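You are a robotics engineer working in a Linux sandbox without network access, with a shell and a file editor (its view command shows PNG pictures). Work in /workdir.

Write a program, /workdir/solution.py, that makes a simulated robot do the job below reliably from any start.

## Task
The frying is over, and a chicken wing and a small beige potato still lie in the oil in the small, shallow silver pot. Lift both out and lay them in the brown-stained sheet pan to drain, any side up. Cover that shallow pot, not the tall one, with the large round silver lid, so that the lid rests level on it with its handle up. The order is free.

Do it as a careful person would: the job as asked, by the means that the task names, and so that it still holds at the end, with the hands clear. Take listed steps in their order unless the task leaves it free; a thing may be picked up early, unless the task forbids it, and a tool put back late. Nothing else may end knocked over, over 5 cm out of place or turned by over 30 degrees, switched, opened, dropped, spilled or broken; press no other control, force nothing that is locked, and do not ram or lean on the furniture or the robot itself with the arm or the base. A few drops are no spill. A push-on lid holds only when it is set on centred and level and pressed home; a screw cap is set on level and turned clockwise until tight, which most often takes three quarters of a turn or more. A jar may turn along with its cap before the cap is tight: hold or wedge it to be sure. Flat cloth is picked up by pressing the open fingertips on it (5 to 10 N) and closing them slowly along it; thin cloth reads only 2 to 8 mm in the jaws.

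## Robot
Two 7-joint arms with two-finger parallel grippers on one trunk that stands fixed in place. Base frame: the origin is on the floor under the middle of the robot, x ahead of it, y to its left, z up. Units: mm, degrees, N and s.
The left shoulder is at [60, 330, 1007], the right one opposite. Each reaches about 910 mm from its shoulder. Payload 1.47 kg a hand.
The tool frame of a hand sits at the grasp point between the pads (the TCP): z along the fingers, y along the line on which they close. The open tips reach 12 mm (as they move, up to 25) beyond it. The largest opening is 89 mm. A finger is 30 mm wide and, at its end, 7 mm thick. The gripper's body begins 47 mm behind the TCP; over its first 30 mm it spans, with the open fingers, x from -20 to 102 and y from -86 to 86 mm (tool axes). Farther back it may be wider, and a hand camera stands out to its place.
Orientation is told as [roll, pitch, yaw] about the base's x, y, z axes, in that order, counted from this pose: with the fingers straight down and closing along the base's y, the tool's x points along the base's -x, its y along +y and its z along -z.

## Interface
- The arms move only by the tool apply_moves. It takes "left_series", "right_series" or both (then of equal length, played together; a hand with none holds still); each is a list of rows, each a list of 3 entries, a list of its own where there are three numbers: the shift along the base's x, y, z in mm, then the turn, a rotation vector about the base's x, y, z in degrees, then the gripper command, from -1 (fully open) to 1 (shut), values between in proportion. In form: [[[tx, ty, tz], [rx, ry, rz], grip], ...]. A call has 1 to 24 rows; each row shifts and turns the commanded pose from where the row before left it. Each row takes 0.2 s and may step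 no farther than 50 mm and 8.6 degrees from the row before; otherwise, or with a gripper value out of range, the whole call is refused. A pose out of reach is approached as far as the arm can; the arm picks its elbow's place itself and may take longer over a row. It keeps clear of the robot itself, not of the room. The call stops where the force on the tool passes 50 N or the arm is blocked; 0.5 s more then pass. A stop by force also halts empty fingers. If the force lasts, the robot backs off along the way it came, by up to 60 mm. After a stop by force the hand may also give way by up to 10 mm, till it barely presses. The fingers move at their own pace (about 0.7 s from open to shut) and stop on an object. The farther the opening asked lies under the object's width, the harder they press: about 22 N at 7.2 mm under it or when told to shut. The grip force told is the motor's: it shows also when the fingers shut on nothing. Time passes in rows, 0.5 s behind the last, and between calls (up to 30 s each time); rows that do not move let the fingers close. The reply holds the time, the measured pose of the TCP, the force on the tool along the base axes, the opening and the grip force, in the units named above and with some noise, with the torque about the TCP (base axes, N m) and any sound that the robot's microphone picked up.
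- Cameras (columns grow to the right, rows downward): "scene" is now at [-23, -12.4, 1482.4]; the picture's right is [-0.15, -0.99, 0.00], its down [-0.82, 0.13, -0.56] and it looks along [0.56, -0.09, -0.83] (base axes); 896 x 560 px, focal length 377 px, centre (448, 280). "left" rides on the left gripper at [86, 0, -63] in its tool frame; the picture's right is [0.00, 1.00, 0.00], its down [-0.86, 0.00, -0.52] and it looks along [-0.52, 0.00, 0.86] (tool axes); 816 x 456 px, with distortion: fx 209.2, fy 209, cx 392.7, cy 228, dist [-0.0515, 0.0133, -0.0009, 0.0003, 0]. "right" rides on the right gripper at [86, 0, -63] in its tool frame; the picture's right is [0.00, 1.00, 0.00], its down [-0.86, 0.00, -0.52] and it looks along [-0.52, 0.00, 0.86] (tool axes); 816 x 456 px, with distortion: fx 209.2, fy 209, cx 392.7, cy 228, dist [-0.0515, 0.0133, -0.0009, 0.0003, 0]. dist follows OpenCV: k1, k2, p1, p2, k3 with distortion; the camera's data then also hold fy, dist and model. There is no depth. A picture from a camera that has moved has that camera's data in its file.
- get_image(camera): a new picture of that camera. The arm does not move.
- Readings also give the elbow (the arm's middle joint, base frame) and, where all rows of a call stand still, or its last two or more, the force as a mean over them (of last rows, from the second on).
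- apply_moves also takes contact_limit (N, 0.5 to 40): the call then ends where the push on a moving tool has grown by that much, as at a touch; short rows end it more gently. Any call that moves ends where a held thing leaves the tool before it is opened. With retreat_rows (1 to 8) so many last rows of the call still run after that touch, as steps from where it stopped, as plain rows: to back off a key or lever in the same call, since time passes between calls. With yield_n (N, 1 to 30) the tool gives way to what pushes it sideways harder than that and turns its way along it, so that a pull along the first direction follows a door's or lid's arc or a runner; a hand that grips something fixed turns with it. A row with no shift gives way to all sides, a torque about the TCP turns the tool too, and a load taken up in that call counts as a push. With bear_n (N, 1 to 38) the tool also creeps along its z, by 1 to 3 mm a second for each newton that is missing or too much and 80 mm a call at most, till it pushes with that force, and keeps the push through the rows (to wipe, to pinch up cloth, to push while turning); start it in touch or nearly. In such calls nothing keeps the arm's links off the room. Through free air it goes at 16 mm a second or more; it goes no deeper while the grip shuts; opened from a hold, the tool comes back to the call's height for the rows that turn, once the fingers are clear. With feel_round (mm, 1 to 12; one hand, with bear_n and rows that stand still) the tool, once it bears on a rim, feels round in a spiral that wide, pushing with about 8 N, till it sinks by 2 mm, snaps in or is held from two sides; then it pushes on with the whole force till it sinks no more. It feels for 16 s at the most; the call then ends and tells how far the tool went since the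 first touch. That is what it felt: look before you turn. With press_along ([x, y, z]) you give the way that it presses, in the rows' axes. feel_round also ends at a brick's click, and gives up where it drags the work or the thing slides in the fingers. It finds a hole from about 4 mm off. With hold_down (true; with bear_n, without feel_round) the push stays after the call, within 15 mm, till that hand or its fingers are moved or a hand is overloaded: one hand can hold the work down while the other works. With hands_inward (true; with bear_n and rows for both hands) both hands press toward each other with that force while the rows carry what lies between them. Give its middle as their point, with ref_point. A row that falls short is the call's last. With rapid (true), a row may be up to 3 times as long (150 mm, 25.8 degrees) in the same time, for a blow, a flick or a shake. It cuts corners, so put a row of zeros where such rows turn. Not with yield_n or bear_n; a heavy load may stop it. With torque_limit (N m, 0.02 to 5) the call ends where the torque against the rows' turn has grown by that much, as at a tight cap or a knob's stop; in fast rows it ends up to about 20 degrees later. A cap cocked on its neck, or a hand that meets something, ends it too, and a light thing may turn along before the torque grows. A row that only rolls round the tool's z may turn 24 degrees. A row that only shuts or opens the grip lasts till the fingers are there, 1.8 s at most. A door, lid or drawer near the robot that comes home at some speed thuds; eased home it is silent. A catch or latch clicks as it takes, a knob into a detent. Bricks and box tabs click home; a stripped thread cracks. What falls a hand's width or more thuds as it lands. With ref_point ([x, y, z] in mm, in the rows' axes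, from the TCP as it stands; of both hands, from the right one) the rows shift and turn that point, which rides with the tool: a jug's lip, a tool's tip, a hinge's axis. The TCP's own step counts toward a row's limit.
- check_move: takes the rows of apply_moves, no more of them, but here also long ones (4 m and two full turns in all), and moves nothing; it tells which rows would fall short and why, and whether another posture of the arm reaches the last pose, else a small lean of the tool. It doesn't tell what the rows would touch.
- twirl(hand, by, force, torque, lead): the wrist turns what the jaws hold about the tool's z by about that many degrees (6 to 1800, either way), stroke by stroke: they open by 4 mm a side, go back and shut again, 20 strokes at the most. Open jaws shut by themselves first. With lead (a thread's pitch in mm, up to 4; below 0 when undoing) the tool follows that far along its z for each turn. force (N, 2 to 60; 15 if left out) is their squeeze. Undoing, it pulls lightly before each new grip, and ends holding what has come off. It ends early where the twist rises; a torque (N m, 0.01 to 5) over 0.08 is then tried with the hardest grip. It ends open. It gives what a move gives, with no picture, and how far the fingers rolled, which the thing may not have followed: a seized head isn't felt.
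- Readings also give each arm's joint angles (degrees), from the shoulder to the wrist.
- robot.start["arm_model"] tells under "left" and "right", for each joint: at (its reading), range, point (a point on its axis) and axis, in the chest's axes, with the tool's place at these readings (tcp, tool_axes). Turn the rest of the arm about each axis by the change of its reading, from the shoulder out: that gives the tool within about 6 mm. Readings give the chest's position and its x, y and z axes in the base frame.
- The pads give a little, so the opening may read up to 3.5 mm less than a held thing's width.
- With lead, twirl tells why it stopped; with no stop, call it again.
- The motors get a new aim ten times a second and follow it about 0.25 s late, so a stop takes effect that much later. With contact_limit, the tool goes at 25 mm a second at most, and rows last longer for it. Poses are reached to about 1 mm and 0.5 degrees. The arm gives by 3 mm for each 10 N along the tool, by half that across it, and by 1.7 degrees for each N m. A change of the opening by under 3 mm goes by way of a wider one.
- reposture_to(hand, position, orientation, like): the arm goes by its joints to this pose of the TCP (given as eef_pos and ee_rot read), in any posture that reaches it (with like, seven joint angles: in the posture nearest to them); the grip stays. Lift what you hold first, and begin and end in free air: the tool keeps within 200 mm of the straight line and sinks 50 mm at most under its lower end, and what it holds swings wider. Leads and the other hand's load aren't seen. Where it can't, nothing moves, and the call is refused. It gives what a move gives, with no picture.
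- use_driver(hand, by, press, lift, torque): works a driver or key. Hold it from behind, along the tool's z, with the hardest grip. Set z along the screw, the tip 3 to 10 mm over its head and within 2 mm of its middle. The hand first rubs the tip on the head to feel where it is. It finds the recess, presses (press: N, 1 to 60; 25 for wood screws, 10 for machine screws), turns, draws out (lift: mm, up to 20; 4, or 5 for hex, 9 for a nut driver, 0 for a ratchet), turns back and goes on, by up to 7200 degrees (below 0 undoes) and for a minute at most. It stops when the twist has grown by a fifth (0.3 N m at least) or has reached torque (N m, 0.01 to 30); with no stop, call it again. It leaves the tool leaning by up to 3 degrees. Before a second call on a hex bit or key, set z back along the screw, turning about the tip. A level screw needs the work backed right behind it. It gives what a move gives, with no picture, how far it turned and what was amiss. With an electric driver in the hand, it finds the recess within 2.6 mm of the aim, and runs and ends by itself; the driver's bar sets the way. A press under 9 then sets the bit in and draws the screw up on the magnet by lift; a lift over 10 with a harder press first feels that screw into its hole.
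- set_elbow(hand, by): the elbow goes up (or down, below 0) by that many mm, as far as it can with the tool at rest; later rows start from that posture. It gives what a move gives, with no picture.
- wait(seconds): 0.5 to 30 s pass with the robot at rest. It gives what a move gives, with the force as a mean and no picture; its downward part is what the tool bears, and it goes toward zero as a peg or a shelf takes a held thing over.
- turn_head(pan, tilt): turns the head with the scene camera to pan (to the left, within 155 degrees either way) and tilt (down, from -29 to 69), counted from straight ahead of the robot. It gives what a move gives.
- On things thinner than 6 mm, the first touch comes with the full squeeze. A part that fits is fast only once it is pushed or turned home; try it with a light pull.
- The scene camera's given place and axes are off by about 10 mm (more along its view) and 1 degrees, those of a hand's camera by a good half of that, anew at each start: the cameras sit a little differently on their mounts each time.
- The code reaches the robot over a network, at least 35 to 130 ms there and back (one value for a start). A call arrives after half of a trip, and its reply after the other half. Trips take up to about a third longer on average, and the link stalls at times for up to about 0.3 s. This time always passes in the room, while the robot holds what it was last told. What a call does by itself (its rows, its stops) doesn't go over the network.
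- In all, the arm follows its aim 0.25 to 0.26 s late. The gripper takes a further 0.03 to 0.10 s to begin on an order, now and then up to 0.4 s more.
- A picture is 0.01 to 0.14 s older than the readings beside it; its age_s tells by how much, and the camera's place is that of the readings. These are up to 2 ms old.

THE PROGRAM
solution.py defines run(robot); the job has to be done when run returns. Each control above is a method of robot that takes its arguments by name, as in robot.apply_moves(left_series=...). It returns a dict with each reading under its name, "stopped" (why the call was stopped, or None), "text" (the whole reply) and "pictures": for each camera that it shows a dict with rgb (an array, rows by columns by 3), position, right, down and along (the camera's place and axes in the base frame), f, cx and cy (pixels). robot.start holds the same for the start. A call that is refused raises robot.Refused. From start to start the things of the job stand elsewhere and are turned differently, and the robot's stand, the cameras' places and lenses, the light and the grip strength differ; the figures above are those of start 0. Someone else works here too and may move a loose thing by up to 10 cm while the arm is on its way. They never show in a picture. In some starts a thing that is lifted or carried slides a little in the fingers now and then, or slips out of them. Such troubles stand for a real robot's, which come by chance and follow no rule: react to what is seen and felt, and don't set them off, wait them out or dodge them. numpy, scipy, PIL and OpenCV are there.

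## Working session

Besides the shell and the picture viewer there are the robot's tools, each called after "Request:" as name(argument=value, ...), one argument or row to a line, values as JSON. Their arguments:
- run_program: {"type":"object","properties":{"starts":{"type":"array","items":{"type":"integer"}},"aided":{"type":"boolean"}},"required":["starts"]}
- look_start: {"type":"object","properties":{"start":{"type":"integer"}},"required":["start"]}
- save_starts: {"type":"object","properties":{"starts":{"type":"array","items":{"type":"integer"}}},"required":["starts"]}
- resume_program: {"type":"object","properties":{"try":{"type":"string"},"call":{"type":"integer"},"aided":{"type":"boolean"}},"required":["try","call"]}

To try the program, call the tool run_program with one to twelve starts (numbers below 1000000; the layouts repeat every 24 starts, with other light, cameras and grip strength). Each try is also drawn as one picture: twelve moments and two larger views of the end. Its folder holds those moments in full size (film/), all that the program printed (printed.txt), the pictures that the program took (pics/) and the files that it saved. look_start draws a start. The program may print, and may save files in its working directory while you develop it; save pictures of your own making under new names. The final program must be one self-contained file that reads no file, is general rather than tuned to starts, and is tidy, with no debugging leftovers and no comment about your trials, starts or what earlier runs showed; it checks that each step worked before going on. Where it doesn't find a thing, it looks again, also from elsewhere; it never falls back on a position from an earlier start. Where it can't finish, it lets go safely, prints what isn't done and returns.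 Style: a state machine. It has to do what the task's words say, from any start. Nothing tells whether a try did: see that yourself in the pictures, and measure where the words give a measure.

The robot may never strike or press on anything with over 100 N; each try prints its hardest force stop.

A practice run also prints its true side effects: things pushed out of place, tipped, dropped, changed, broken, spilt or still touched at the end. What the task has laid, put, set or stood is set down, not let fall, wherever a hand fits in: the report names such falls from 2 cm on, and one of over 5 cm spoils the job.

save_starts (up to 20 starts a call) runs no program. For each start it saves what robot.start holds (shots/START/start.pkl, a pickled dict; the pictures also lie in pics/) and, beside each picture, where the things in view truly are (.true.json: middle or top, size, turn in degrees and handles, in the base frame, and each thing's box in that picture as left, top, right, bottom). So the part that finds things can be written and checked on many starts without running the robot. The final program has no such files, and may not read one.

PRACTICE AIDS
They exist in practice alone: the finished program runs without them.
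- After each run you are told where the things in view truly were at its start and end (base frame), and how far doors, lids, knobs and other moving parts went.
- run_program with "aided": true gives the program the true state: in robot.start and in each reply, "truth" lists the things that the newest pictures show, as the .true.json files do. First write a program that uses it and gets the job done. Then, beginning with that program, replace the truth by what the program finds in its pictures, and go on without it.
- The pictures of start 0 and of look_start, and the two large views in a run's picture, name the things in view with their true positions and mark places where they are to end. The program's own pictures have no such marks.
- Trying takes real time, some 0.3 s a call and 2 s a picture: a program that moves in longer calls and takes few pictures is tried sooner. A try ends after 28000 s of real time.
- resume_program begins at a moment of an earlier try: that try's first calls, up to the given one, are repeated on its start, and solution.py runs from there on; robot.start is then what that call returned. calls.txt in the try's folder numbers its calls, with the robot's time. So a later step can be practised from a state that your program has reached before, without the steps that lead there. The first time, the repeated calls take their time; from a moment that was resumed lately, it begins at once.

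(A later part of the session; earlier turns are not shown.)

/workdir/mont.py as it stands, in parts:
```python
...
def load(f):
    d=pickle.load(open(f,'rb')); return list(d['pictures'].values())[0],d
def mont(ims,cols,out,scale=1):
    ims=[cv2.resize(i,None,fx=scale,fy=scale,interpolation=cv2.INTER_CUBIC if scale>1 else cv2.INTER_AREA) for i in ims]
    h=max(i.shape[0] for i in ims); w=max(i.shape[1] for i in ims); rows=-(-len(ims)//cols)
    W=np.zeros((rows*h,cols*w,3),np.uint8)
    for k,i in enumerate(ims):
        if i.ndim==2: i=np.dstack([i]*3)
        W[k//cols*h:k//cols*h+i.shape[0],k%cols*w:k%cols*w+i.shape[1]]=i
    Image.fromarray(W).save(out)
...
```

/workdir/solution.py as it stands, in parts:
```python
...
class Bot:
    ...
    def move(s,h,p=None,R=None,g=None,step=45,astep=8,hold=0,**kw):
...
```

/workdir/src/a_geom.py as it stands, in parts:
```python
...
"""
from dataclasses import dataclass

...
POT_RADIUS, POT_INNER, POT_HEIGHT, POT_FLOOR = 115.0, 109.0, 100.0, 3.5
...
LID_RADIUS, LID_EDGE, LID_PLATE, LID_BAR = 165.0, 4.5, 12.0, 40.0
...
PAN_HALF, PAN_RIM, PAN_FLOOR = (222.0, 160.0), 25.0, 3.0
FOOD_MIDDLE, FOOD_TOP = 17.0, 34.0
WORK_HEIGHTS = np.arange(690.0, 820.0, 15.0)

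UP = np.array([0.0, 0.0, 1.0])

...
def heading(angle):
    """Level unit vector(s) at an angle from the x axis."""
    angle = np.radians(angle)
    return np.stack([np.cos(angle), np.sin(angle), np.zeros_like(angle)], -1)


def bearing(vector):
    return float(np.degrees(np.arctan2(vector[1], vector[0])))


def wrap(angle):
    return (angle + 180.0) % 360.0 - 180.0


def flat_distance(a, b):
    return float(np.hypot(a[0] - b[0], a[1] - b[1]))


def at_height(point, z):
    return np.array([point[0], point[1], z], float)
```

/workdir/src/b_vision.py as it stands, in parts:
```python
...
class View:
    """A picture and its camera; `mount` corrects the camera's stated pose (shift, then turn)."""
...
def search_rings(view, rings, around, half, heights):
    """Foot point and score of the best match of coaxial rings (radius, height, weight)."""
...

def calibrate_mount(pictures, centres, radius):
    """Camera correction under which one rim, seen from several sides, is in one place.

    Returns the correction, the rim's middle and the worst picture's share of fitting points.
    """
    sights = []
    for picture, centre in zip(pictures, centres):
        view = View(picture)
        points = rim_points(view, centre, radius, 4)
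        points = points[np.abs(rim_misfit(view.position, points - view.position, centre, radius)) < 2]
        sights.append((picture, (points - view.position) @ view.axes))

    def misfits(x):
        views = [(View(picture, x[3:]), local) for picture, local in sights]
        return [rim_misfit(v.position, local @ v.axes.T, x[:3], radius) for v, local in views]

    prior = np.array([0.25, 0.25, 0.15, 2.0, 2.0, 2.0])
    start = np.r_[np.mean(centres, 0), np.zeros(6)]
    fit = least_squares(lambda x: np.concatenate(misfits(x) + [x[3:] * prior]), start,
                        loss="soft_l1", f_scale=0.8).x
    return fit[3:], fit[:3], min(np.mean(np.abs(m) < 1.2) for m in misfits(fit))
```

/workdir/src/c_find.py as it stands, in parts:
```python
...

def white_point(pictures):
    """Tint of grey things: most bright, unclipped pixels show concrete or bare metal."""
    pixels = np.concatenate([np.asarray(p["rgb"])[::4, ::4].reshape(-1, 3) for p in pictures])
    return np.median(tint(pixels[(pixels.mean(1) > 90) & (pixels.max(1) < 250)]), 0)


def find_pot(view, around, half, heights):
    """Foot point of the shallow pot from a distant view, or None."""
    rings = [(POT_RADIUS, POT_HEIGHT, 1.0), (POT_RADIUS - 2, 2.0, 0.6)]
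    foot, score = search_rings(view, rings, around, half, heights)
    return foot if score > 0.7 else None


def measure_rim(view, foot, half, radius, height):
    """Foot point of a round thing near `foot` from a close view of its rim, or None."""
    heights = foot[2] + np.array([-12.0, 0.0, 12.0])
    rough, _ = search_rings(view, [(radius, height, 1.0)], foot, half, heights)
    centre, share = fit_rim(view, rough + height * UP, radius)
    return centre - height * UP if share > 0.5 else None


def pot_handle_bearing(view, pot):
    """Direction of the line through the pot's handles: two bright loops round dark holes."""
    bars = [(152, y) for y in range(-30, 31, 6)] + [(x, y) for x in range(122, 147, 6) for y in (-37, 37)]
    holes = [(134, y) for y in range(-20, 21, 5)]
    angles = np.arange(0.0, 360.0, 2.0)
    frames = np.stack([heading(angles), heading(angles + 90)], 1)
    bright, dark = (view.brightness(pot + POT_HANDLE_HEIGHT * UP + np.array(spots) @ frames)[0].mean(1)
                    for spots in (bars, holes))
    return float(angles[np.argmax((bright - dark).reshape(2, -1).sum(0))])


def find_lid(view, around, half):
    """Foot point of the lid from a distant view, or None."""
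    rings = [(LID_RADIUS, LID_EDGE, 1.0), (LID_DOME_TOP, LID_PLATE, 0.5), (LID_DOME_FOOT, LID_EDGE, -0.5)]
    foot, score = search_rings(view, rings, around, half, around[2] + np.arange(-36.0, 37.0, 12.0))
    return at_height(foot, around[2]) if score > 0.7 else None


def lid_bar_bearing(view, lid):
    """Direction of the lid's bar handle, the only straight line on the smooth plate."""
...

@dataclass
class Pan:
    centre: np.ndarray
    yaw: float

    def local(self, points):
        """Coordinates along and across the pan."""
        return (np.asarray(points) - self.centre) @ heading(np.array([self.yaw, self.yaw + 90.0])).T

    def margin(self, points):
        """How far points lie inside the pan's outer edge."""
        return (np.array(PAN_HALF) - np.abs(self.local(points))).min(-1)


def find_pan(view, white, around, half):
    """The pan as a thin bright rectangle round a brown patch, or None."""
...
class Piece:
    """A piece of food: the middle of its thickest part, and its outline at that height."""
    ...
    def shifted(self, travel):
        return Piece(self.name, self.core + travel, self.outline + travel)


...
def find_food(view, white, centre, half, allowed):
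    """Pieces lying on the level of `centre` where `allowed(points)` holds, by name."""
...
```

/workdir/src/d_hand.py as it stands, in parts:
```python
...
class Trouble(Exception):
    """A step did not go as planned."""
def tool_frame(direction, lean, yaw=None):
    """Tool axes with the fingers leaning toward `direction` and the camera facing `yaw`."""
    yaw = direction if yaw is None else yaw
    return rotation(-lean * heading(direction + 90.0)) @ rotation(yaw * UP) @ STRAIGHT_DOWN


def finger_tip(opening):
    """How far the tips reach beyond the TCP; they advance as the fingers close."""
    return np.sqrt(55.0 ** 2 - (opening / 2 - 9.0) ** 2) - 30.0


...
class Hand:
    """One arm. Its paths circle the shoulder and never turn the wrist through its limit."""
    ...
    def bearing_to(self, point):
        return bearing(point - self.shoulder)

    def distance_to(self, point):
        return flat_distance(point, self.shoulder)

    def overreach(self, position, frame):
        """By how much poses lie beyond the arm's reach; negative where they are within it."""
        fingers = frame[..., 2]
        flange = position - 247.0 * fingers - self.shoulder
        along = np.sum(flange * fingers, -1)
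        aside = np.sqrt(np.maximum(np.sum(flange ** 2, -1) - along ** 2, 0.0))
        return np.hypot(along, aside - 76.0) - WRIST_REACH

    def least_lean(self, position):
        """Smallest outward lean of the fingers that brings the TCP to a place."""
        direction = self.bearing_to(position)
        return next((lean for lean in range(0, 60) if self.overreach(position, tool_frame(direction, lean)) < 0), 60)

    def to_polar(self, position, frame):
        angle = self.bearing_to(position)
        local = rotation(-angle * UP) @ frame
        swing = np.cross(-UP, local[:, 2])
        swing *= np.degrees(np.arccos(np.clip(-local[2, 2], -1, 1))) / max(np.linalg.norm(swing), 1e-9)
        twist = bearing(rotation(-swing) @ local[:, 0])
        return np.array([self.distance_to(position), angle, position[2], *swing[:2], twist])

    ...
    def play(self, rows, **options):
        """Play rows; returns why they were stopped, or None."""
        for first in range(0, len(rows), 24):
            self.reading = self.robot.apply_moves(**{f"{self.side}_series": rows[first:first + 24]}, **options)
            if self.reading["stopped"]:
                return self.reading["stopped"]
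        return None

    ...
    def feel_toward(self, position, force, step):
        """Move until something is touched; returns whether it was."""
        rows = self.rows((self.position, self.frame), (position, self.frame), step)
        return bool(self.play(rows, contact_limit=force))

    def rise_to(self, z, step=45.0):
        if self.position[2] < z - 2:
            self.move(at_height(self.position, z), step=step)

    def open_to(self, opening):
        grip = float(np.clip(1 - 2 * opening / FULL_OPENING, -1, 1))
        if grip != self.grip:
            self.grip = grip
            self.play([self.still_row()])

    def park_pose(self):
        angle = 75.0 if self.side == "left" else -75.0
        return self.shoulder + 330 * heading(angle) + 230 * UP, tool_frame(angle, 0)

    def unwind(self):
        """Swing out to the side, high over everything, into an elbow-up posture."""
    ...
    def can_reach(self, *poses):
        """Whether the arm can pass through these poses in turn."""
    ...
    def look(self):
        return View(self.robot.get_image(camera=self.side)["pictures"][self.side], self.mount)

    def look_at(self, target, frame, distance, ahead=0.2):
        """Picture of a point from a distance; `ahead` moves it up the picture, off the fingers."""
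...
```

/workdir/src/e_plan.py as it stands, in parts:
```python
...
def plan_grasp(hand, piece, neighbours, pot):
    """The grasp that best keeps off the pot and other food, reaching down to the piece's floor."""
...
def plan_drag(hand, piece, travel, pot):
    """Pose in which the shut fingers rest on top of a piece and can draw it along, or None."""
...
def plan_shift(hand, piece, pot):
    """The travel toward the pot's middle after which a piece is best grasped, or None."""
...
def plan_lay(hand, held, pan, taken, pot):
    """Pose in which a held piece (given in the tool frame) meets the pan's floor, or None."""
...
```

```bash
cd /workdir; cat > src/f_job.py <<'E'
# ---------------------------------------------------------------------------- the job

FOOD = ("potato", "wing")
FARTHEST_TO_EMPTY, FARTHEST_TO_COVER = 812.0, 868.0
DRAG_FOLLOWS = 0.8


class Job:
    """State machine: each state is a method that returns the name of the next state."""

    VISITS = {"survey": 3, "calibrate": 4, "inspect_pot": 40, "draw_pot": 8, "shift_piece": 12,
              "pick_piece": 16, "lay_piece": 16, "check_pan": 24, "seek_piece": 8, "return_pot": 8,
              "sight_pot": 10, "pick_lid": 10, "cover_pot": 10, "check_lid": 10, "recover": 20}

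    def __init__(self, robot):
        self.robot = robot
        self.hands = {side: Hand(robot, side) for side in ("left", "right")}
        self.hand = None
        self.white = self.head_error = None
        self.pot = self.pot_home = self.pot_goal = self.pan = self.lid = None
        self.grasp = self.shift = self.held = self.last_held_at = None
        self.in_pot, self.in_pan, self.lost = {}, {}, set()
        self.pot_empty = self.lid_moved = self.covered = False

    def run(self):
        state, visits = "survey", Counter()
        while state != "finish":
            visits[state] += 1
            if visits[state] > self.VISITS[state]:
                print(f"giving up after too many attempts at {state}")
                break
            print(state)
            try:
                state = getattr(self, state)()
            except (Trouble, self.robot.Refused) as trouble:
                print(f"  {trouble}")
                state = "recover"
        self.finish()

    # ------------------------------------------------------------------ looking

    @property
    def rim_height(self):
        return self.pot[2] + POT_HEIGHT

    def head_view(self):
        return View(self.robot.get_image(camera="scene")["pictures"]["scene"])

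    def head_views(self):
        """Head pictures: as it stands, then turned to either side, then toward the pot again."""
        yield self.head_view()
        for pan in (-35.0, 35.0, 0.0):
            self.robot.turn_head(pan=pan, tilt=50.0)
            yield self.head_view()

    def high_views(self):
        """Pictures from the hand, high above the work, starting at the pot and going round."""
        hand = self.hand
        top = hand.park_pose()[0][2]
        hand.rise_to(top)
        for aside in (0.0, 45.0, -45.0):
            direction = hand.bearing_to(self.pot) + aside
            hand.move(at_height(hand.shoulder + 480 * heading(direction), top), tool_frame(direction, 35))
            yield hand.look()
        direction = hand.bearing_to(self.pot)
        hand.move(at_height(hand.shoulder + 480 * heading(direction), top), tool_frame(direction, 35))

    def search(self, name, finder):
        """Search the whole work surface with the head, and failing that with the hand."""
        area = at_height([500.0, 0.0], self.pot[2])
        for views in (self.head_views, self.high_views):
            for view in views():
                found = finder(view, area, 850)
                if found is not None:
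                    return found
        raise Trouble(f"the {name} is not in sight")

    def search_pot(self):
        found = self.search("pot", lambda view, area, half: find_pot(view, area, half, area[2] + NEAR_HEIGHTS))
        self.pot = at_height(found, self.pot[2])

    def search_pan(self):
        self.pan = self.search("pan", lambda view, *area: find_pan(view, white_point([view.picture]), *area))

    def note_pot(self, view):
        """Update the pot's place from a close view; returns how far off it was, or None."""
        found = measure_rim(view, self.pot, 140, POT_RADIUS, POT_HEIGHT)
        if found is None or abs(found[2] - self.pot[2]) > 12:
            return None
        moved, self.pot = flat_distance(found, self.pot), at_height(found, self.pot[2])
        return moved

    def look_into_pot(self):
        """A picture straight down into the pot, wherever it stands now."""
        self.hand.rise_to(self.rim_height + 35)
        for _ in range(4):
            frame = tool_frame(self.hand.bearing_to(self.pot), 34)
            view = self.hand.look_at(self.pot + POT_HEIGHT * UP, frame, 142, ahead=0.22)
            moved = self.note_pot(view)
            if moved is None:
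                self.hand.rise_to(self.rim_height + 250)
                self.search_pot()
            elif moved < 25:
                return view
        raise Trouble("the pot cannot be measured")

    def food_in_pot(self, view):
        return find_food(view, self.white, self.pot + POT_FLOOR * UP, POT_RADIUS,
                         lambda points: np.linalg.norm((points - self.pot)[..., :2], axis=-1) < POT_INNER + 4)

    def food_in_pan(self, view):
        return find_food(view, self.white, self.pan.centre + PAN_FLOOR * UP, 280,
                         lambda points: self.pan.margin(points) > 8)

    def note_pan(self, view):
        """Update the pan's place from a view; returns how far off it was, or None."""
        found = find_pan(view, self.white, self.pan.centre, 150)
        if found is None:
            return None
        travel, self.pan = found.centre - self.pan.centre, found
        self.in_pan = {name: piece.shifted(travel) for name, piece in self.in_pan.items()}
        return np.linalg.norm(travel)

    def look_from_above(self, target, distance, aside=0.0):
        """A picture of a place on the work surface, at a slant if it is far away."""
        hand = self.hand
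        hand.rise_to(self.rim_height + 50)
        lean = np.interp(hand.distance_to(target), [700, 950], [31, 50])
        return hand.look_at(target, tool_frame(hand.bearing_to(target) + aside, lean), distance)

    def look_from_aside(self):
        """A low picture from short of the pot; it shows the pot's foot even under the lid."""
        hand = self.hand
        hand.rise_to(self.rim_height + 80)
        return hand.look_at(self.pot + 60 * UP, tool_frame(hand.bearing_to(self.pot), 60), 440, ahead=0.28)

    def pot_by_head(self):
        """Where the head camera puts the pot, or None."""
        view = self.head_view()
        rough = find_pot(view, self.pot, 170, self.pot[2] + NEAR_HEIGHTS)
        if rough is None:
            return None
        return search_rings(view, [(POT_RADIUS, POT_HEIGHT, 1.0)], rough, 50, [self.pot[2]])[0]

    # ------------------------------------------------------------------ states: getting ready

    def survey(self):
        """Swing both arms out of the head's view, find the pot and choose the nearer arm."""
        for hand in self.hands.values():
            hand.unwind()
        for view in self.head_views():
            self.pot = find_pot(view, np.array([600.0, 0.0, 0.0]), 900, WORK_HEIGHTS)
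            if self.pot is not None:
                self.hand = min(self.hands.values(), key=lambda hand: hand.distance_to(self.pot))
                return "calibrate"
        raise Trouble("the pot is not in sight")

    def calibrate(self):
        """See the pot's rim from four sides, to fix both its place and the hand camera's."""
        hand = self.hand
        top = hand.park_pose()[0][2]
        direction = hand.bearing_to(self.pot)
        hand.rise_to(top)
        hand.move(at_height(hand.shoulder + 480 * heading(direction), top), tool_frame(direction, 35))
        pictures, centres = [], []
        for aside, lean, twist, distance in ((0, 33, 0, 240), (-10, 35, 45, 230), (0, 58, 0, 230), (10, 35, -45, 230)):
            frame = tool_frame(direction + aside, lean, direction + twist)
            view = hand.look_at(self.pot + POT_HEIGHT * UP, frame, distance)
            found = find_pot_rim(view, self.pot)
            if found is None:
                raise Trouble("the pot is not where the head saw it")
            self.pot = found
            pictures.append(view.picture)
            centres.append(found + POT_HEIGHT * UP)
        mount, rim, share = calibrate_mount(pictures, centres, POT_RADIUS)
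        if share < 0.6 or np.linalg.norm(mount[:3]) > 30 or np.linalg.norm(mount[3:]) > 3:
            print("  the views of the pot disagree")
            return "calibrate"
        hand.mount, self.white, self.pot = mount, white_point(pictures), rim - POT_HEIGHT * UP
        return "inspect_pot"

    # ------------------------------------------------------------------ states: the food

    def inspect_pot(self):
        """See what lies in the pot and decide what to do about it."""
        hand = self.hand
        if self.pan is None:
            self.search_pan()
        self.in_pot = self.food_in_pot(self.look_into_pot())
        self.pot_empty = not self.in_pot
        for name in self.in_pot:
            self.in_pan.pop(name, None)
        if self.pot_empty:
            return "seek_piece" if self.missing() else "return_pot"
        distance = hand.distance_to(self.pot)
        if distance > FARTHEST_TO_EMPTY:
            self.pot_goal = FARTHEST_TO_EMPTY - 35
            return "draw_pot"
        pieces = list(self.in_pot.values())
        grasps = [plan_grasp(hand, piece, [p for p in pieces if p is not piece], self.pot) for piece in pieces]
        self.grasp = max(filter(None, grasps), key=lambda grasp: grasp.clearance, default=None)
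        if self.grasp and self.grasp.clearance > ROOM:
            return "pick_piece"
        for piece in sorted(pieces, key=lambda piece: flat_distance(piece.core, self.pot)):
            travel = plan_shift(hand, piece, self.pot)
            if travel is not None and np.linalg.norm(travel) > 6:
                pose = plan_drag(hand, piece, travel / DRAG_FOLLOWS, self.pot)
                if pose:
                    self.shift = (piece, pose, travel / DRAG_FOLLOWS)
                    return "shift_piece"
        if distance > 750:
            self.pot_goal = distance - 45
            return "draw_pot"
        if self.grasp and self.grasp.clearance > 0:
            return "pick_piece"
        raise Trouble("no way to reach the food in the pot")

    def missing(self):
        return [name for name in FOOD if name not in self.in_pan and name not in self.lost]

    def slide_pot(self, goal):
        """Straddle the near rim, clear of the handle, and slide the pot to this distance."""
        hand = self.hand
        view = self.look_from_above(self.pot + POT_HEIGHT * UP, 220)
        if self.note_pot(view) is None:
            raise Trouble("the pot is not where it was")
        handle = pot_handle_bearing(view, self.pot)
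        radial = hand.bearing_to(self.pot)
        lines = [radial + aside for aside in sorted(np.arange(-40.0, 41.0), key=abs)]
        line = next(line for line in lines if abs(wrap(2 * (line - handle))) > 2 * 35)
        travel = (goal - hand.distance_to(self.pot)) / np.cos(np.radians(line - radial))
        opening, slack = 28.0, 9.0
        start = self.pot + (POT_HEIGHT - 20) * UP - (POT_RADIUS - 3) * heading(line)
        end = start + (travel + np.sign(travel) * slack) * heading(line)
        lean = hand.least_lean(max(start, end, key=hand.distance_to) + 25 * UP)
        frame = tool_frame(line, lean, line + 90)
        to_tcp = frame[:, 2] * (10 / -frame[2, 2] - finger_tip(opening)) - frame[:, 2] * 0
        start, end = start + to_tcp + 10 * UP, end + to_tcp + 10 * UP
        hand.open_to(opening)
        hand.move(start - 50 * frame[:, 2], frame)
        if hand.feel_toward(start, 4, step=5):
            raise Trouble("the fingers met the pot's rim")
        if hand.feel_toward(end, 20, step=4):
            raise Trouble("the pot does not slide")
        self.pot = self.pot + travel * heading(line)
        hand.move(hand.position - np.sign(travel) * slack * heading(line), step=5)
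        hand.move(hand.position - 55 * frame[:, 2], step=12)

    def draw_pot(self):
        """Draw the pot nearer, because the hand cannot work in it where it stands."""
        if self.pot_home is None:
            self.pot_home = min(self.hand.distance_to(self.pot), FARTHEST_TO_COVER - 12)
        self.slide_pot(self.pot_goal)
        return "inspect_pot"

    def still_there(self, piece):
        """Whether a last look from just above shows the piece, and its pot, where they were."""
        view = self.hand.look()
        if piece.name in self.in_pot:
            moved = self.note_pot(view)
            if moved is not None and moved > 6:
                return False
        seen = find_food(view, self.white, piece.core - FOOD_MIDDLE * UP, 90,
                         lambda points: np.linalg.norm(points - piece.core, axis=-1) < 90).get(piece.name)
        return seen is not None and flat_distance(seen.core, piece.core) < 9

    def shift_piece(self):
        """Draw a piece away from the wall with the shut fingertips, to make room for the hand."""
        hand = self.hand
        piece, (position, frame), travel = self.shift
        hand.move(at_height(position, self.rim_height + 35), frame)
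        if not self.still_there(piece):
            return "inspect_pot"
        hand.open_to(0)
        if hand.feel_toward(position + 9 * UP, 4, step=10):
            raise Trouble("the hand met something above the piece")
        if hand.feel_toward(position - 12 * UP, 2, step=2):
            rows = hand.rows((hand.position, frame), (hand.position + travel, frame), 4)
            hand.play(rows, bear_n=2, press_along=[0, 0, -1])
        hand.rise_to(self.rim_height + 35, step=25)
        return "inspect_pot"

    def pick_piece(self):
        """Go straight down over a piece, feel for the floor under it, grip it and lift it."""
        hand, grasp = self.hand, self.grasp
        piece, frame = grasp.piece, grasp.frame
        hand.open_to(grasp.opening)
        hand.move(at_height(grasp.position, self.rim_height + 35), frame)
        if not self.still_there(piece):
            return "inspect_pot" if piece.name in self.in_pot else "seek_piece"
        upward = UP - frame[2, 1] * frame[:, 1]
        for height in (30, 6):
            if hand.feel_toward(grasp.position + height * upward, 4, step=10):
                raise Trouble(f"the hand met something on the way to the {piece.name}")
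        hand.open_to(grasp.width + 6)
        if hand.feel_toward(grasp.position - 5 * upward, 3, step=2):
            hand.move(hand.position + 2 * UP)
        hand.open_to(0)
        if hand.opening < 12:
            raise Trouble(f"the fingers missed the {piece.name}")
        self.held = Piece(piece.name, *((points - hand.position) @ hand.frame for points in (piece.core, piece.outline)))
        self.in_pot.pop(piece.name, None)
        self.carry(hand.position + 25 * UP, step=8)
        self.carry(at_height(hand.position, self.rim_height + 75), step=20)
        return "lay_piece"

    def holding(self):
        return self.hand.grip == 1 and self.hand.opening > 2.5

    def carry(self, position, frame=None, step=30.0):
        """Move with something in the fingers, and make sure that it still is."""
        try:
            self.hand.move(position, frame, step)
        finally:
            self.last_held_at = self.hand.position
        if not self.holding():
            raise Trouble("the load has slipped out of the fingers")

    def lay_piece(self):
        """Carry the held piece over the pan, look again, and lower it until it touches."""
        hand, held = self.hand, self.held
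        for _ in range(4):
            taken = [piece.core for piece in self.in_pan.values()]
            pose = plan_lay(hand, held, self.pan, taken, self.pot)
            if pose is None:
                raise Trouble("no free place in the pan is within reach")
            position, frame = pose
            self.carry(at_height(position, self.rim_height + 75), frame)
            moved = self.note_pan(hand.look())
            if moved is None:
                self.search_pan()
            elif moved < 20:
                break
        self.carry(position + 65 * UP, step=20)
        touched = hand.feel_toward(position + 12 * UP, 3, step=10) or hand.feel_toward(position - 20 * UP, 2, step=2)
        if not self.holding():
            raise Trouble(f"the {held.name} has slipped out of the fingers")
        if not touched:
            raise Trouble("the pan is not under the hand")
        self.release()
        return "check_pan"

    def release(self):
        hand = self.hand
        hand.open_to(hand.opening + 12)
        hand.open_to(hand.opening + 14)
        self.held, self.last_held_at = None, hand.position
        hand.move(hand.position + 45 * (UP - hand.frame[2, 1] * hand.frame[:, 1]), step=12)

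    def check_pan(self):
        """See which pieces lie in the pan."""
        expected = [name for name in FOOD if name not in self.in_pot and name not in self.lost]
        self.in_pan = {}
        for aside in (0.0, 20.0, -20.0):
            view = self.look_from_above(self.pan.centre, 350, aside)
            if self.note_pan(view) is None:
                self.search_pan()
                continue
            self.in_pan.update(self.food_in_pan(view))
            if all(name in self.in_pan for name in expected):
                break
        print(f"  in the pan: {sorted(self.in_pan)}")
        if not self.covered:
            return "inspect_pot"
        return "seek_piece" if self.missing() else "finish"

    def seek_piece(self):
        """Look for a piece that is neither in the pot nor in the pan, where it may have fallen."""
        hand, name = self.hand, self.missing()[0]
        places = [self.last_held_at, (self.pot + self.pan.centre) / 2, self.pot, self.pan.centre]
        for place in (at_height(place, self.pot[2]) for place in places if place is not None):
            piece = self.food_near(name, place, 330, 350)
            piece = piece and self.food_near(name, at_height(piece.core, self.pot[2]), 110, 260)
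            if piece and self.pan.margin(piece.core) > 12:
                self.in_pan[name] = piece
                break
            self.grasp = piece and plan_grasp(hand, piece, [], self.pot)
            if self.grasp and self.grasp.clearance > 0:
                return "pick_piece"
        else:
            print(f"  the {name} is out of sight or reach")
            self.lost.add(name)
        return "check_pan"

    def food_near(self, name, place, half, distance):
        def off_the_pot(points):
            return np.linalg.norm((points - self.pot)[..., :2], axis=-1) > POT_RADIUS

        return find_food(self.look_from_above(place, distance), self.white, place, half, off_the_pot).get(name)

    # ------------------------------------------------------------------ states: the lid

    def return_pot(self):
        """Slide a pot that was drawn nearer back to its place, as far as the lid can follow."""
        distance = self.hand.distance_to(self.pot)
        goal = min(distance, FARTHEST_TO_COVER) if self.pot_home is None else self.pot_home
        if abs(goal - distance) < 12:
            self.pot_home = None
            return "sight_pot"
        self.slide_pot(min(goal, FARTHEST_TO_COVER - 12))
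        return "inspect_pot"

    def sight_pot(self):
        """See the pot with hand and head at once: the held lid will hide it from the hand."""
        self.robot.turn_head(pan=0.5 * bearing(self.pot), tilt=52.0)
        if self.note_pot(self.look_from_aside()) is None:
            return "inspect_pot"
        if self.hand.distance_to(self.pot) > FARTHEST_TO_COVER + 12:
            return "inspect_pot"
        seen = self.pot_by_head()
        if seen is None:
            raise Trouble("the head does not see the pot")
        self.head_error = seen - self.pot
        return "pick_lid"

    def locate_lid(self):
        """Measure the lid from above; returns the direction of its handle."""
        hand = self.hand
        for _ in range(4):
            if self.lid is None:
                self.lid = self.search("lid", find_lid)
            hand.rise_to(self.rim_height + 90)
            lean = np.interp(hand.distance_to(self.lid), [350, 800], [8, 33])
            view = hand.look_at(self.lid, tool_frame(hand.bearing_to(self.lid), lean), 290, ahead=0.1)
            before, self.lid = self.lid, measure_rim(view, self.lid, 150, LID_RADIUS, LID_EDGE)
            if self.lid is not None and flat_distance(before, self.lid) < 45:
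                return lid_bar_bearing(view, self.lid)
        raise Trouble("the lid cannot be measured")

    def lid_grip(self, direction, lean):
        """Pose with the bar between the pads and the fingertips just above the lid's plate."""
        frame = tool_frame(direction, lean)
        lowest = 3 + 15 * frame[2, 0]
        depth = (LID_BAR - LID_PLATE - lowest) / -frame[2, 2]
        return self.lid + LID_BAR * UP - frame[:, 2] * (finger_tip(8.0) - depth), frame

    def pick_lid(self):
        """Grip the lid's bar, leaning along it by as much as reaching the pot will take."""
        hand = self.hand
        bar = self.locate_lid()
        over_pot = self.pot + (POT_HEIGHT + LID_BAR) * UP
        radial = hand.bearing_to(self.lid)
        options = [(direction, hand.least_lean(over_pot + spare * heading(hand.bearing_to(self.pot))))
                   for direction in sorted((bar, bar + 180), key=lambda angle: abs(wrap(angle - radial)))
                   for spare in (15, 0)]
        for direction, lean in options:
            position, frame = self.lid_grip(direction, lean)
            if hand.can_reach((position + 90 * UP, frame), (position, frame)):
                break
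        else:
            raise Trouble("the lid's handle is out of reach")
        hand.open_to(45)
        hand.move(at_height(position, max(hand.position[2] - 60, position[2] + 90)), frame)
        hand.move(position + 90 * UP, frame)
        seen = measure_rim(hand.look(), self.lid, 150, LID_RADIUS, LID_EDGE)
        if seen is not None and flat_distance(seen, self.lid) > 10:
            self.lid = seen
            return "pick_lid"
        if hand.feel_toward(position + 5 * UP, 4, step=10) or not hand.feel_toward(position - 12 * UP, 2.5, step=2):
            raise Trouble("the lid's plate is not where it was seen")
        hand.move(hand.position + 4.5 * UP)
        hand.open_to(0)
        if not 3 < hand.opening < 15:
            raise Trouble("the fingers missed the lid's handle")
        self.held = HeldLid((self.lid - hand.position) @ hand.frame, direction, lean, self.lid)
        self.covered, self.lid_moved = False, True
        self.carry(hand.position + 35 * UP, step=6)
        return "cover_pot"

    def lid_pose(self, foot):
        """Pose of the hand that holds the lid level with its foot point here."""
        frame = tool_frame(self.hand.bearing_to(foot), self.held.lean)
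        return foot - frame @ self.held.foot, frame

    def cover_pot(self):
        """Carry the lid low to short of the pot, look again, then raise it and set it on."""
        hand = self.hand
        if flat_distance(self.held.origin, self.pot) > 250:
            outward = heading(hand.bearing_to(self.pot))
            self.carry(*self.lid_pose(self.pot - 360 * outward + 45 * UP), step=22)
            seen = self.pot_by_head()
            if seen is not None:
                self.pot = seen - self.head_error
        position, frame = self.lid_pose(self.pot + POT_HEIGHT * UP)
        excess = hand.overreach(position, frame)
        if excess > 20:
            self.put_back_lid()
            return "inspect_pot"
        position -= max(excess, 0.0) * heading(hand.bearing_to(self.pot))
        self.carry(at_height(hand.position, position[2] + 30), step=20)
        self.carry(position + 30 * UP, frame, step=22)
        touched = hand.feel_toward(position + 8 * UP, 5, step=5) or hand.feel_toward(position - 15 * UP, 4.5, step=2)
        if not touched or not self.holding():
            raise Trouble("the lid did not come to rest on the pot")
        self.lid = self.pot + POT_HEIGHT * UP
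        self.release()
        return "check_lid"

    def put_back_lid(self):
        """Set the held lid down where it was picked up."""
        hand, held = self.hand, self.held
        frame = tool_frame(held.direction, held.lean)
        position = held.origin - frame @ held.foot
        self.carry(at_height(position, max(hand.position[2], position[2] + 30)), frame, step=22)
        hand.feel_toward(position - 15 * UP, 4.5, step=4)
        self.lid = held.origin
        self.release()

    def check_lid(self):
        """See that the lid lies level at the height of the pot's rim, with the pot right under it."""
        view = self.look_from_aside()
        self.lid = measure_rim(view, self.pot + POT_HEIGHT * UP, 150, LID_RADIUS, LID_EDGE)
        if self.lid is None or abs(self.lid[2] - self.rim_height) > 15:
            print("  the lid is not on the pot")
            return "pick_lid"
        self.pot = pot_under_lid(view, at_height(self.lid, self.pot[2]))
        offset = flat_distance(self.pot, self.lid)
        print(f"  the lid lies {offset:.0f} mm off the pot's middle")
        if offset > 22:
            return "pick_lid"
        self.covered = True
        return "check_pan"

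    # ------------------------------------------------------------------ states: trouble and the end

    def recover(self):
        """Back off after a failed step and go on from what the hand and the cameras now tell."""
        hand = self.hand
        if self.white is None:
            return "survey"
        if self.held and self.holding():
            if isinstance(self.held, Piece):
                hand.rise_to(self.rim_height + 75, step=20)
                return "lay_piece"
            hand.move(hand.position + 25 * UP, step=8)
            self.put_back_lid()
            return "sight_pot"
        dropped, self.held = self.held, None
        if hand.grip == 1:
            hand.open_to(max(hand.opening + 15, 45))
        hand.rise_to(self.rim_height + 60, step=20)
        if isinstance(dropped, HeldLid):
            self.lid = at_height(hand.position, self.pot[2])
        if self.lid_moved and not self.covered:
            return "check_lid"
        return "check_pan" if dropped or self.covered else "inspect_pot"

    def finish(self):
        """Set down whatever is still held, take the hand away and tell what is left undone."""
        hand = self.hand
        try:
            if self.held and self.holding():
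                hand.feel_toward(at_height(hand.position, self.pot[2]), 4, step=4)
                self.release()
            if hand:
                direction, top = hand.bearing_to(hand.position), hand.park_pose()[0][2]
                hand.rise_to(self.rim_height + 120)
                hand.move(at_height(hand.shoulder + 420 * heading(direction), top), tool_frame(direction, 10))
        except (Trouble, self.robot.Refused) as trouble:
            print(f"the hand could not be taken clear: {trouble}")
        undone = [f"the {name} is not in the pan" for name in FOOD if name not in self.in_pan]
        undone += [] if self.covered else ["the pot is not covered"]
        print("not done: " + "; ".join(undone) if undone else "done")


def run(robot):
    Job(robot).run()
E
python - <<'E'
f='src/c_find.py'; s=open(f).read()
s=s.replace('''def pot_handle_bearing''','''def find_pot_rim(view, foot):
    """Foot point of the pot from a close view, when its height is only roughly known."""
    rough, _ = search_rings(view, [(POT_RADIUS, POT_HEIGHT, 1.0)], foot, 150, foot[2] + np.arange(-60.0, 61.0, 10.0))
    return measure_rim(view, rough, 12, POT_RADIUS, POT_HEIGHT)


def pot_under_lid(view, around):
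    """Foot point of the pot from the near half of its bottom edge alone."""
    return search_rings(view, [(POT_RADIUS - 2, 2.0, 1.0)], around, 120, [around[2]])[0]


def pot_handle_bearing''')
s=s.replace("around[2] + np.arange(-36.0, 37.0, 12.0)","around[2] + NEAR_HEIGHTS")
open(f,'w').write(s)
f='src/a_geom.py'; s=open(f).read()
s=s.replace("from dataclasses","from collections import Counter\nfrom dataclasses").replace("820.0, 15.0)\n","820.0, 15.0)\nNEAR_HEIGHTS = np.arange(-36.0, 37.0, 12.0)\n")
open(f,'w').write(s)
f='src/f_job.py'; s=open(f).read()
s=s.replace('''class Job:''','''@dataclass
class HeldLid:
    """The lid's foot point in the tool frame, the hand's lean, and where it was picked up."""
    foot: np.ndarray
    direction: float
    lean: float
    origin: np.ndarray


class Job:''')
s=s.replace('''        start = self.pot + (POT_HEIGHT - 20) * UP - (POT_RADIUS - 3) * heading(line)
''','''        start = self.pot + (POT_HEIGHT - 10) * UP - (POT_RADIUS - 3) * heading(line)
''').replace("key=hand.distance_to) + 25 * UP)","key=hand.distance_to) + 15 * UP)").replace(''' - frame[:, 2] * 0
        start, end = start + to_tcp + 10 * UP, end + to_tcp + 10 * UP
''','''
        start, end = start + to_tcp, end + to_tcp
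''')
open(f,'w').write(s)
E
cat > debug.py <<'E'


# ---- development only
import pickle as _pk, time as _tm
class _Spy:
    def __init__(s,r): s.r=r; s.start=r.start; s.Refused=r.Refused; s.T={}; s.n=0; s.t=0; s.log=[]; s.job=None; s.state=''; s.see(r.start)
    def see(s,d):
        for t in d.get('truth') or []:
            k=[k for k in('wing','potato','lid','fry pot','pan','') if k in t['name']][0].replace('fry ','')
            if not k or 'centre' not in t: continue
            p=np.array(t['centre'])
            if k in s.T and np.linalg.norm(p-s.T[k][0])>4 and not (s.job and s.job.held): print('   ~',k,s.T[k][0],'->',p,'yaw',t.get('yaw'),'tilt',t.get('tilt'),'call',s.n)
            s.T[k]=(p,t.get('yaw'))
    def __getattr__(s,n):
        f=getattr(s.r,n)
        def g(**k):
            d=f(**k); s.n+=1; s.t=d.get('t',s.t); s.see(d)
            if d.get('stopped') and 'as much as was asked' not in d['stopped']: print('   ! stop',s.n,d['stopped'][:150])
            snd=[l for l in d.get('text','').split('\n') if 'sound' in l.lower() or 'heard' in l.lower()]
            if snd: print('   ! ',snd[0][:100],s.n)
            if n=='get_image':
                import inspect
                j=s.job; fn=[x.function for x in inspect.stack()[1:7] if x.function not in('look','look_at','g')]
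                p=dict(list(d['pictures'].values())[0]); p['rgb']=cv2.imencode('.png',p['rgb'])[1]
                s.log.append(dict(pic=p,cam=k['camera'],call=s.n,fn=fn,T=dict(s.T),mount=j.hand.mount if j.hand else None,white=j.white,pot=j.pot,pan=j.pan and (j.pan.centre,j.pan.yaw),held=type(j.held).__name__))
            return d
        return g
def run(robot):
    np.set_printoptions(precision=1,suppress=True,linewidth=200)
    spy=_Spy(robot); job=spy.job=Job(spy)
    for name in Job.VISITS:
        def wrap_(f,name=name):
            def g():
                r=f(); h=job.hand; o=''
                if name in('calibrate','inspect_pot','cover_pot','check_lid') and 'pot' in spy.T: o+=f' potErr {job.pot-spy.T["pot"][0]+[0,0,50]}'
                if name=='calibrate': o+=f' mount {h.mount}'
                if r=='pick_piece' and name!='pick_piece': G=job.grasp; o+=f' {G.piece.name} cl {G.clearance:.0f} w {G.width:.0f} polar {h.to_polar(G.position,G.frame).round()}'
                if name in('pick_piece','pick_lid'): o+=f' width {h.opening} q {np.round(h.reading[h.side+"_joint angles"])}'
                print(f'     [{spy.n} t={spy.t:.0f}]'+o); return r
            return g
        setattr(job,name,wrap_(getattr(job,name)))
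    try: job.run()
    finally: _pk.dump(spy.log,open('log.pkl','wb'))
E
cat > build.sh <<'E'
#!/bin/bash
cd /workdir; cat src/*.py > solution.py; [ "$1" = dev ] && cat debug.py >> solution.py; python -m pyflakes solution.py 2>/dev/null | grep -v redefinition; python -c "import ast;ast.parse(open('solution.py').read())"; wc -l solution.py
E
chmod +x build.sh; ./build.sh dev
```

```text
1295 solution.py
```

Request:
run_program(
  starts=[0],
  aided=true,
)

```text
start 0: the program ran to its end; ended at 469 s after 283 calls; force stops 0; side effects: none; picture: runs/012_start0/film.png
truly, at the start (base frame, mm): chicken wing middle [773.0, -508.0, 772.0], turned -135.0 degrees; stained sheet pan top [718.0, 0.0, 755.0], turned -135.0 degrees; new potato middle [838.0, -575.0, 771.0], turned -135.0 degrees; pot lid middle [316.0, -210.0, 775.0], turned -64.0 degrees; shallow fry pot middle [806.0, -537.0, 802.0], turned -45.0 degrees
truly, at the end (base frame, mm): chicken wing middle [702.0, -20.0, 771.0], turned -149.0 degrees; stained sheet pan top [718.0, 0.0, 755.0], turned -135.0 degrees; new potato middle [777.0, -123.0, 771.0], turned -64.0 degrees; pot lid middle [610.0, -494.0, 838.0], turned 165.0 degrees; shallow fry pot middle [806.0, -537.0, 802.0], turned -45.0 degrees
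truly, parts that move: yellow lighter trigger slides from 0 (shut) to 9 (open) mm: -0 at the start, -0 to -0 on the way, -0 at the end; thermometer spring clip turns from -8 (shut) to 30 (open) degrees: -5.7 at the start, -5.7 to -5.7 on the way, -5.7 at the end
   [36 t=61]
check_pan
  in the pan: ['potato']
     [40 t=65]
inspect_pot
     [42 t=69] potErr [-0.1  0.4 -1.7]
shift_piece
     [49 t=83]
inspect_pot
     [52 t=86] potErr [-0.4  0.2 -1.7]
shift_piece
     [59 t=100]
inspect_pot
     [62 t=103] potErr [-0.3  0.4 -1.7]
shift_piece
     [69 t=117]
inspect_pot
     [72 t=119] potErr [-0.4  0.  -1.7]
shift_piece
     [79 t=133]
inspect_pot
     [83 t=137] potErr [-0.3  0.3 -1.7]
shift_piece
   ~ wing [ 771. -510.  772.] -> [ 777. -517.  771.] yaw -136.0 tilt 23 call 89
     [90 t=151]
inspect_pot
     [93 t=154] potErr [-0.3 -0.  -1.7]
shift_piece
     [100 t=168]
inspect_pot
     [103 t=170] potErr [-0.4  0.4 -1.7]
shift_piece
     [110 t=183]
inspect_pot
     [113 t=186] potErr [-0.6  0.  -1.7]
shift_piece
   ~ wing [ 778. -520.  771.] -> [ 788. -536.  771.] yaw -137.0 tilt 37 call 119
     [120 t=198]
inspect_pot
     [123 t=201] potErr [-0.4 -0.  -1.7] wing cl 9 w 34 polar [763. -15. 784.  14. -14.  56.]
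pick_piece
     [134 t=218] width 31.6 q [-33.  68.  52.  32. -35.  74. -51.]
lay_piece
     [142 t=234]
check_pan
  in the pan: ['potato', 'wing']
     [146 t=238]
inspect_pot
     [148 t=243] potErr [-0.3  0.1 -1.7]
return_pot
     [148 t=243]
sight_pot
     [153 t=247]
pick_lid
     [166 t=267] width 7.8 q [ -26.   12.   34.  135. -163.  -42.   60.]
cover_pot
  the move fell short
recover
  the move fell short
recover
  the move fell short
recover
  the move fell short
recover
  the move fell short
recover
  the move fell short
recover
  the move fell short
recover
  the move fell short
recover
  the move fell short
recover
  the move fell short
recover
  the move fell short
recover
     [188 t=307]
sight_pot
     [194 t=315]
pick_lid
     [206 t=333] width 7.7 q [  66.   21.  -69.  140. -133.  -53.   28.]
cover_pot
  the move fell short
recover
     [218 t=361]
sight_pot
     [224 t=369]
pick_lid
     [236 t=387] width 7.4 q [  66.   19.  -70.  141. -134.  -53.   27.]
cover_pot
  the move fell short
recover
     [248 t=416]
sight_pot
     [254 t=424]
pick_lid
     [266 t=442] width 7.8 q [  67.   19.  -70.  141. -134.  -53.   29.]
cover_pot
  the move fell short
recover
  the move fell short
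recover
  the move fell short
recover
  the move fell short
recover
  the move fell short
recover
  the move fell short
recover
  the move fell short
recover
  the move fell short
giving up after too many attempts at recover
the hand could not be taken clear: the move fell short
not done: the pot is not covered
```

```bash
cd /workdir; head -30 runs/012_start0/printed.txt; wc -l src/*; cat > ld.py <<'E'
import pickle,cv2,glob,numpy as np
def logs(run):
    L=pickle.load(open(glob.glob(f'runs/{run}/log.pkl')[0],'rb'))
    for e in L: e['pic']['rgb']=cv2.imdecode(e['pic']['rgb'],1)
    return L
if __name__=='__main__':
    import sys; from mont import mont
    L=logs(sys.argv[1])
    if len(sys.argv)==2: print([(e['call'],e['fn'][0]) for e in L])
    else:
        ims=[]
        for e in L:
            if str(e['call']) in sys.argv[2:]: im=e['pic']['rgb'].copy(); cv2.putText(im,f"{e['call']} {e['fn'][0]}",(5,20),0,.7,(0,255,0),2); ims.append(cv2.resize(im,(612,342),interpolation=cv2.INTER_AREA))
        mont(ims,min(3,len(ims)),'v.png')
E
python ld.py 012_start0
```

```text
survey
     [5 t=10]
calibrate
     [14 t=24] potErr [-1.2  0.5 -1.7] mount [ 1.1 -4.4  2.6 -0.6  0.6  0.3]
inspect_pot
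     [17 t=28] potErr [-0.6  0.4 -1.7] potato cl 23 w 47 polar [805. -17. 783. -14. -24. -28.]
pick_piece
     [28 t=44] width 51.0 q [-21.  68.  32.  30. -49.  65.  44.]
lay_piece
     [36 t=61]
check_pan
  in the pan: ['potato']
     [40 t=65]
inspect_pot
     [42 t=69] potErr [-0.1  0.4 -1.7]
shift_piece
     [49 t=83]
inspect_pot
     [52 t=86] potErr [-0.4  0.2 -1.7]
shift_piece
     [59 t=100]
inspect_pot
     [62 t=103] potErr [-0.3  0.4 -1.7]
shift_piece
     [69 t=117]
inspect_pot
     [72 t=119] potErr [-0.4  0.  -1.7]
shift_piece
     [79 t=133]
inspect_pot
   61 src/a_geom.py
  136 src/b_vision.py
  140 src/c_find.py
  197 src/d_hand.py
  142 src/e_plan.py
  576 src/f_job.py
 1252 total
[(5, 'head_view'), (8, 'calibrate'), (10, 'calibrate'), (12, 'calibrate'), (14, 'calibrate'), (15, 'head_view'), (17, 'look_into_pot'), (20, 'still_there'), (30, 'lay_piece'), (40, 'look_from_above'), (42, 'look_into_pot'), (44, 'still_there'), (52, 'look_into_pot'), (54, 'still_there'), (62, 'look_into_pot'), (64, 'still_there'), (72, 'look_into_pot'), (74, 'still_there'), (83, 'look_into_pot'), (85, 'still_there'), (93, 'look_into_pot'), (95, 'still_there'), (103, 'look_into_pot'), (105, 'still_there'), (113, 'look_into_pot'), (115, 'still_there'), (123, 'look_into_pot'), (126, 'still_there'), (136, 'lay_piece'), (146, 'look_from_above'), (148, 'look_into_pot'), (152, 'look_from_aside'), (153, 'head_view'), (154, 'head_view'), (156, 'locate_lid'), (161, 'pick_lid'), (168, 'head_view'), (193, 'look_from_aside'), (194, 'head_view'), (196, 'locate_lid'), (201, 'pick_lid'), (208, 'head_view'), (223, 'look_from_aside'), (224, 'head_view'), (226, 'locate_lid'), (231, 'pick_lid'), (238, 'head_view'), (253, 'look_from_aside'), (254, 'head_view'), (256, 'locate_lid'), (261, 'pick_lid'),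 (268, 'head_view')]
```

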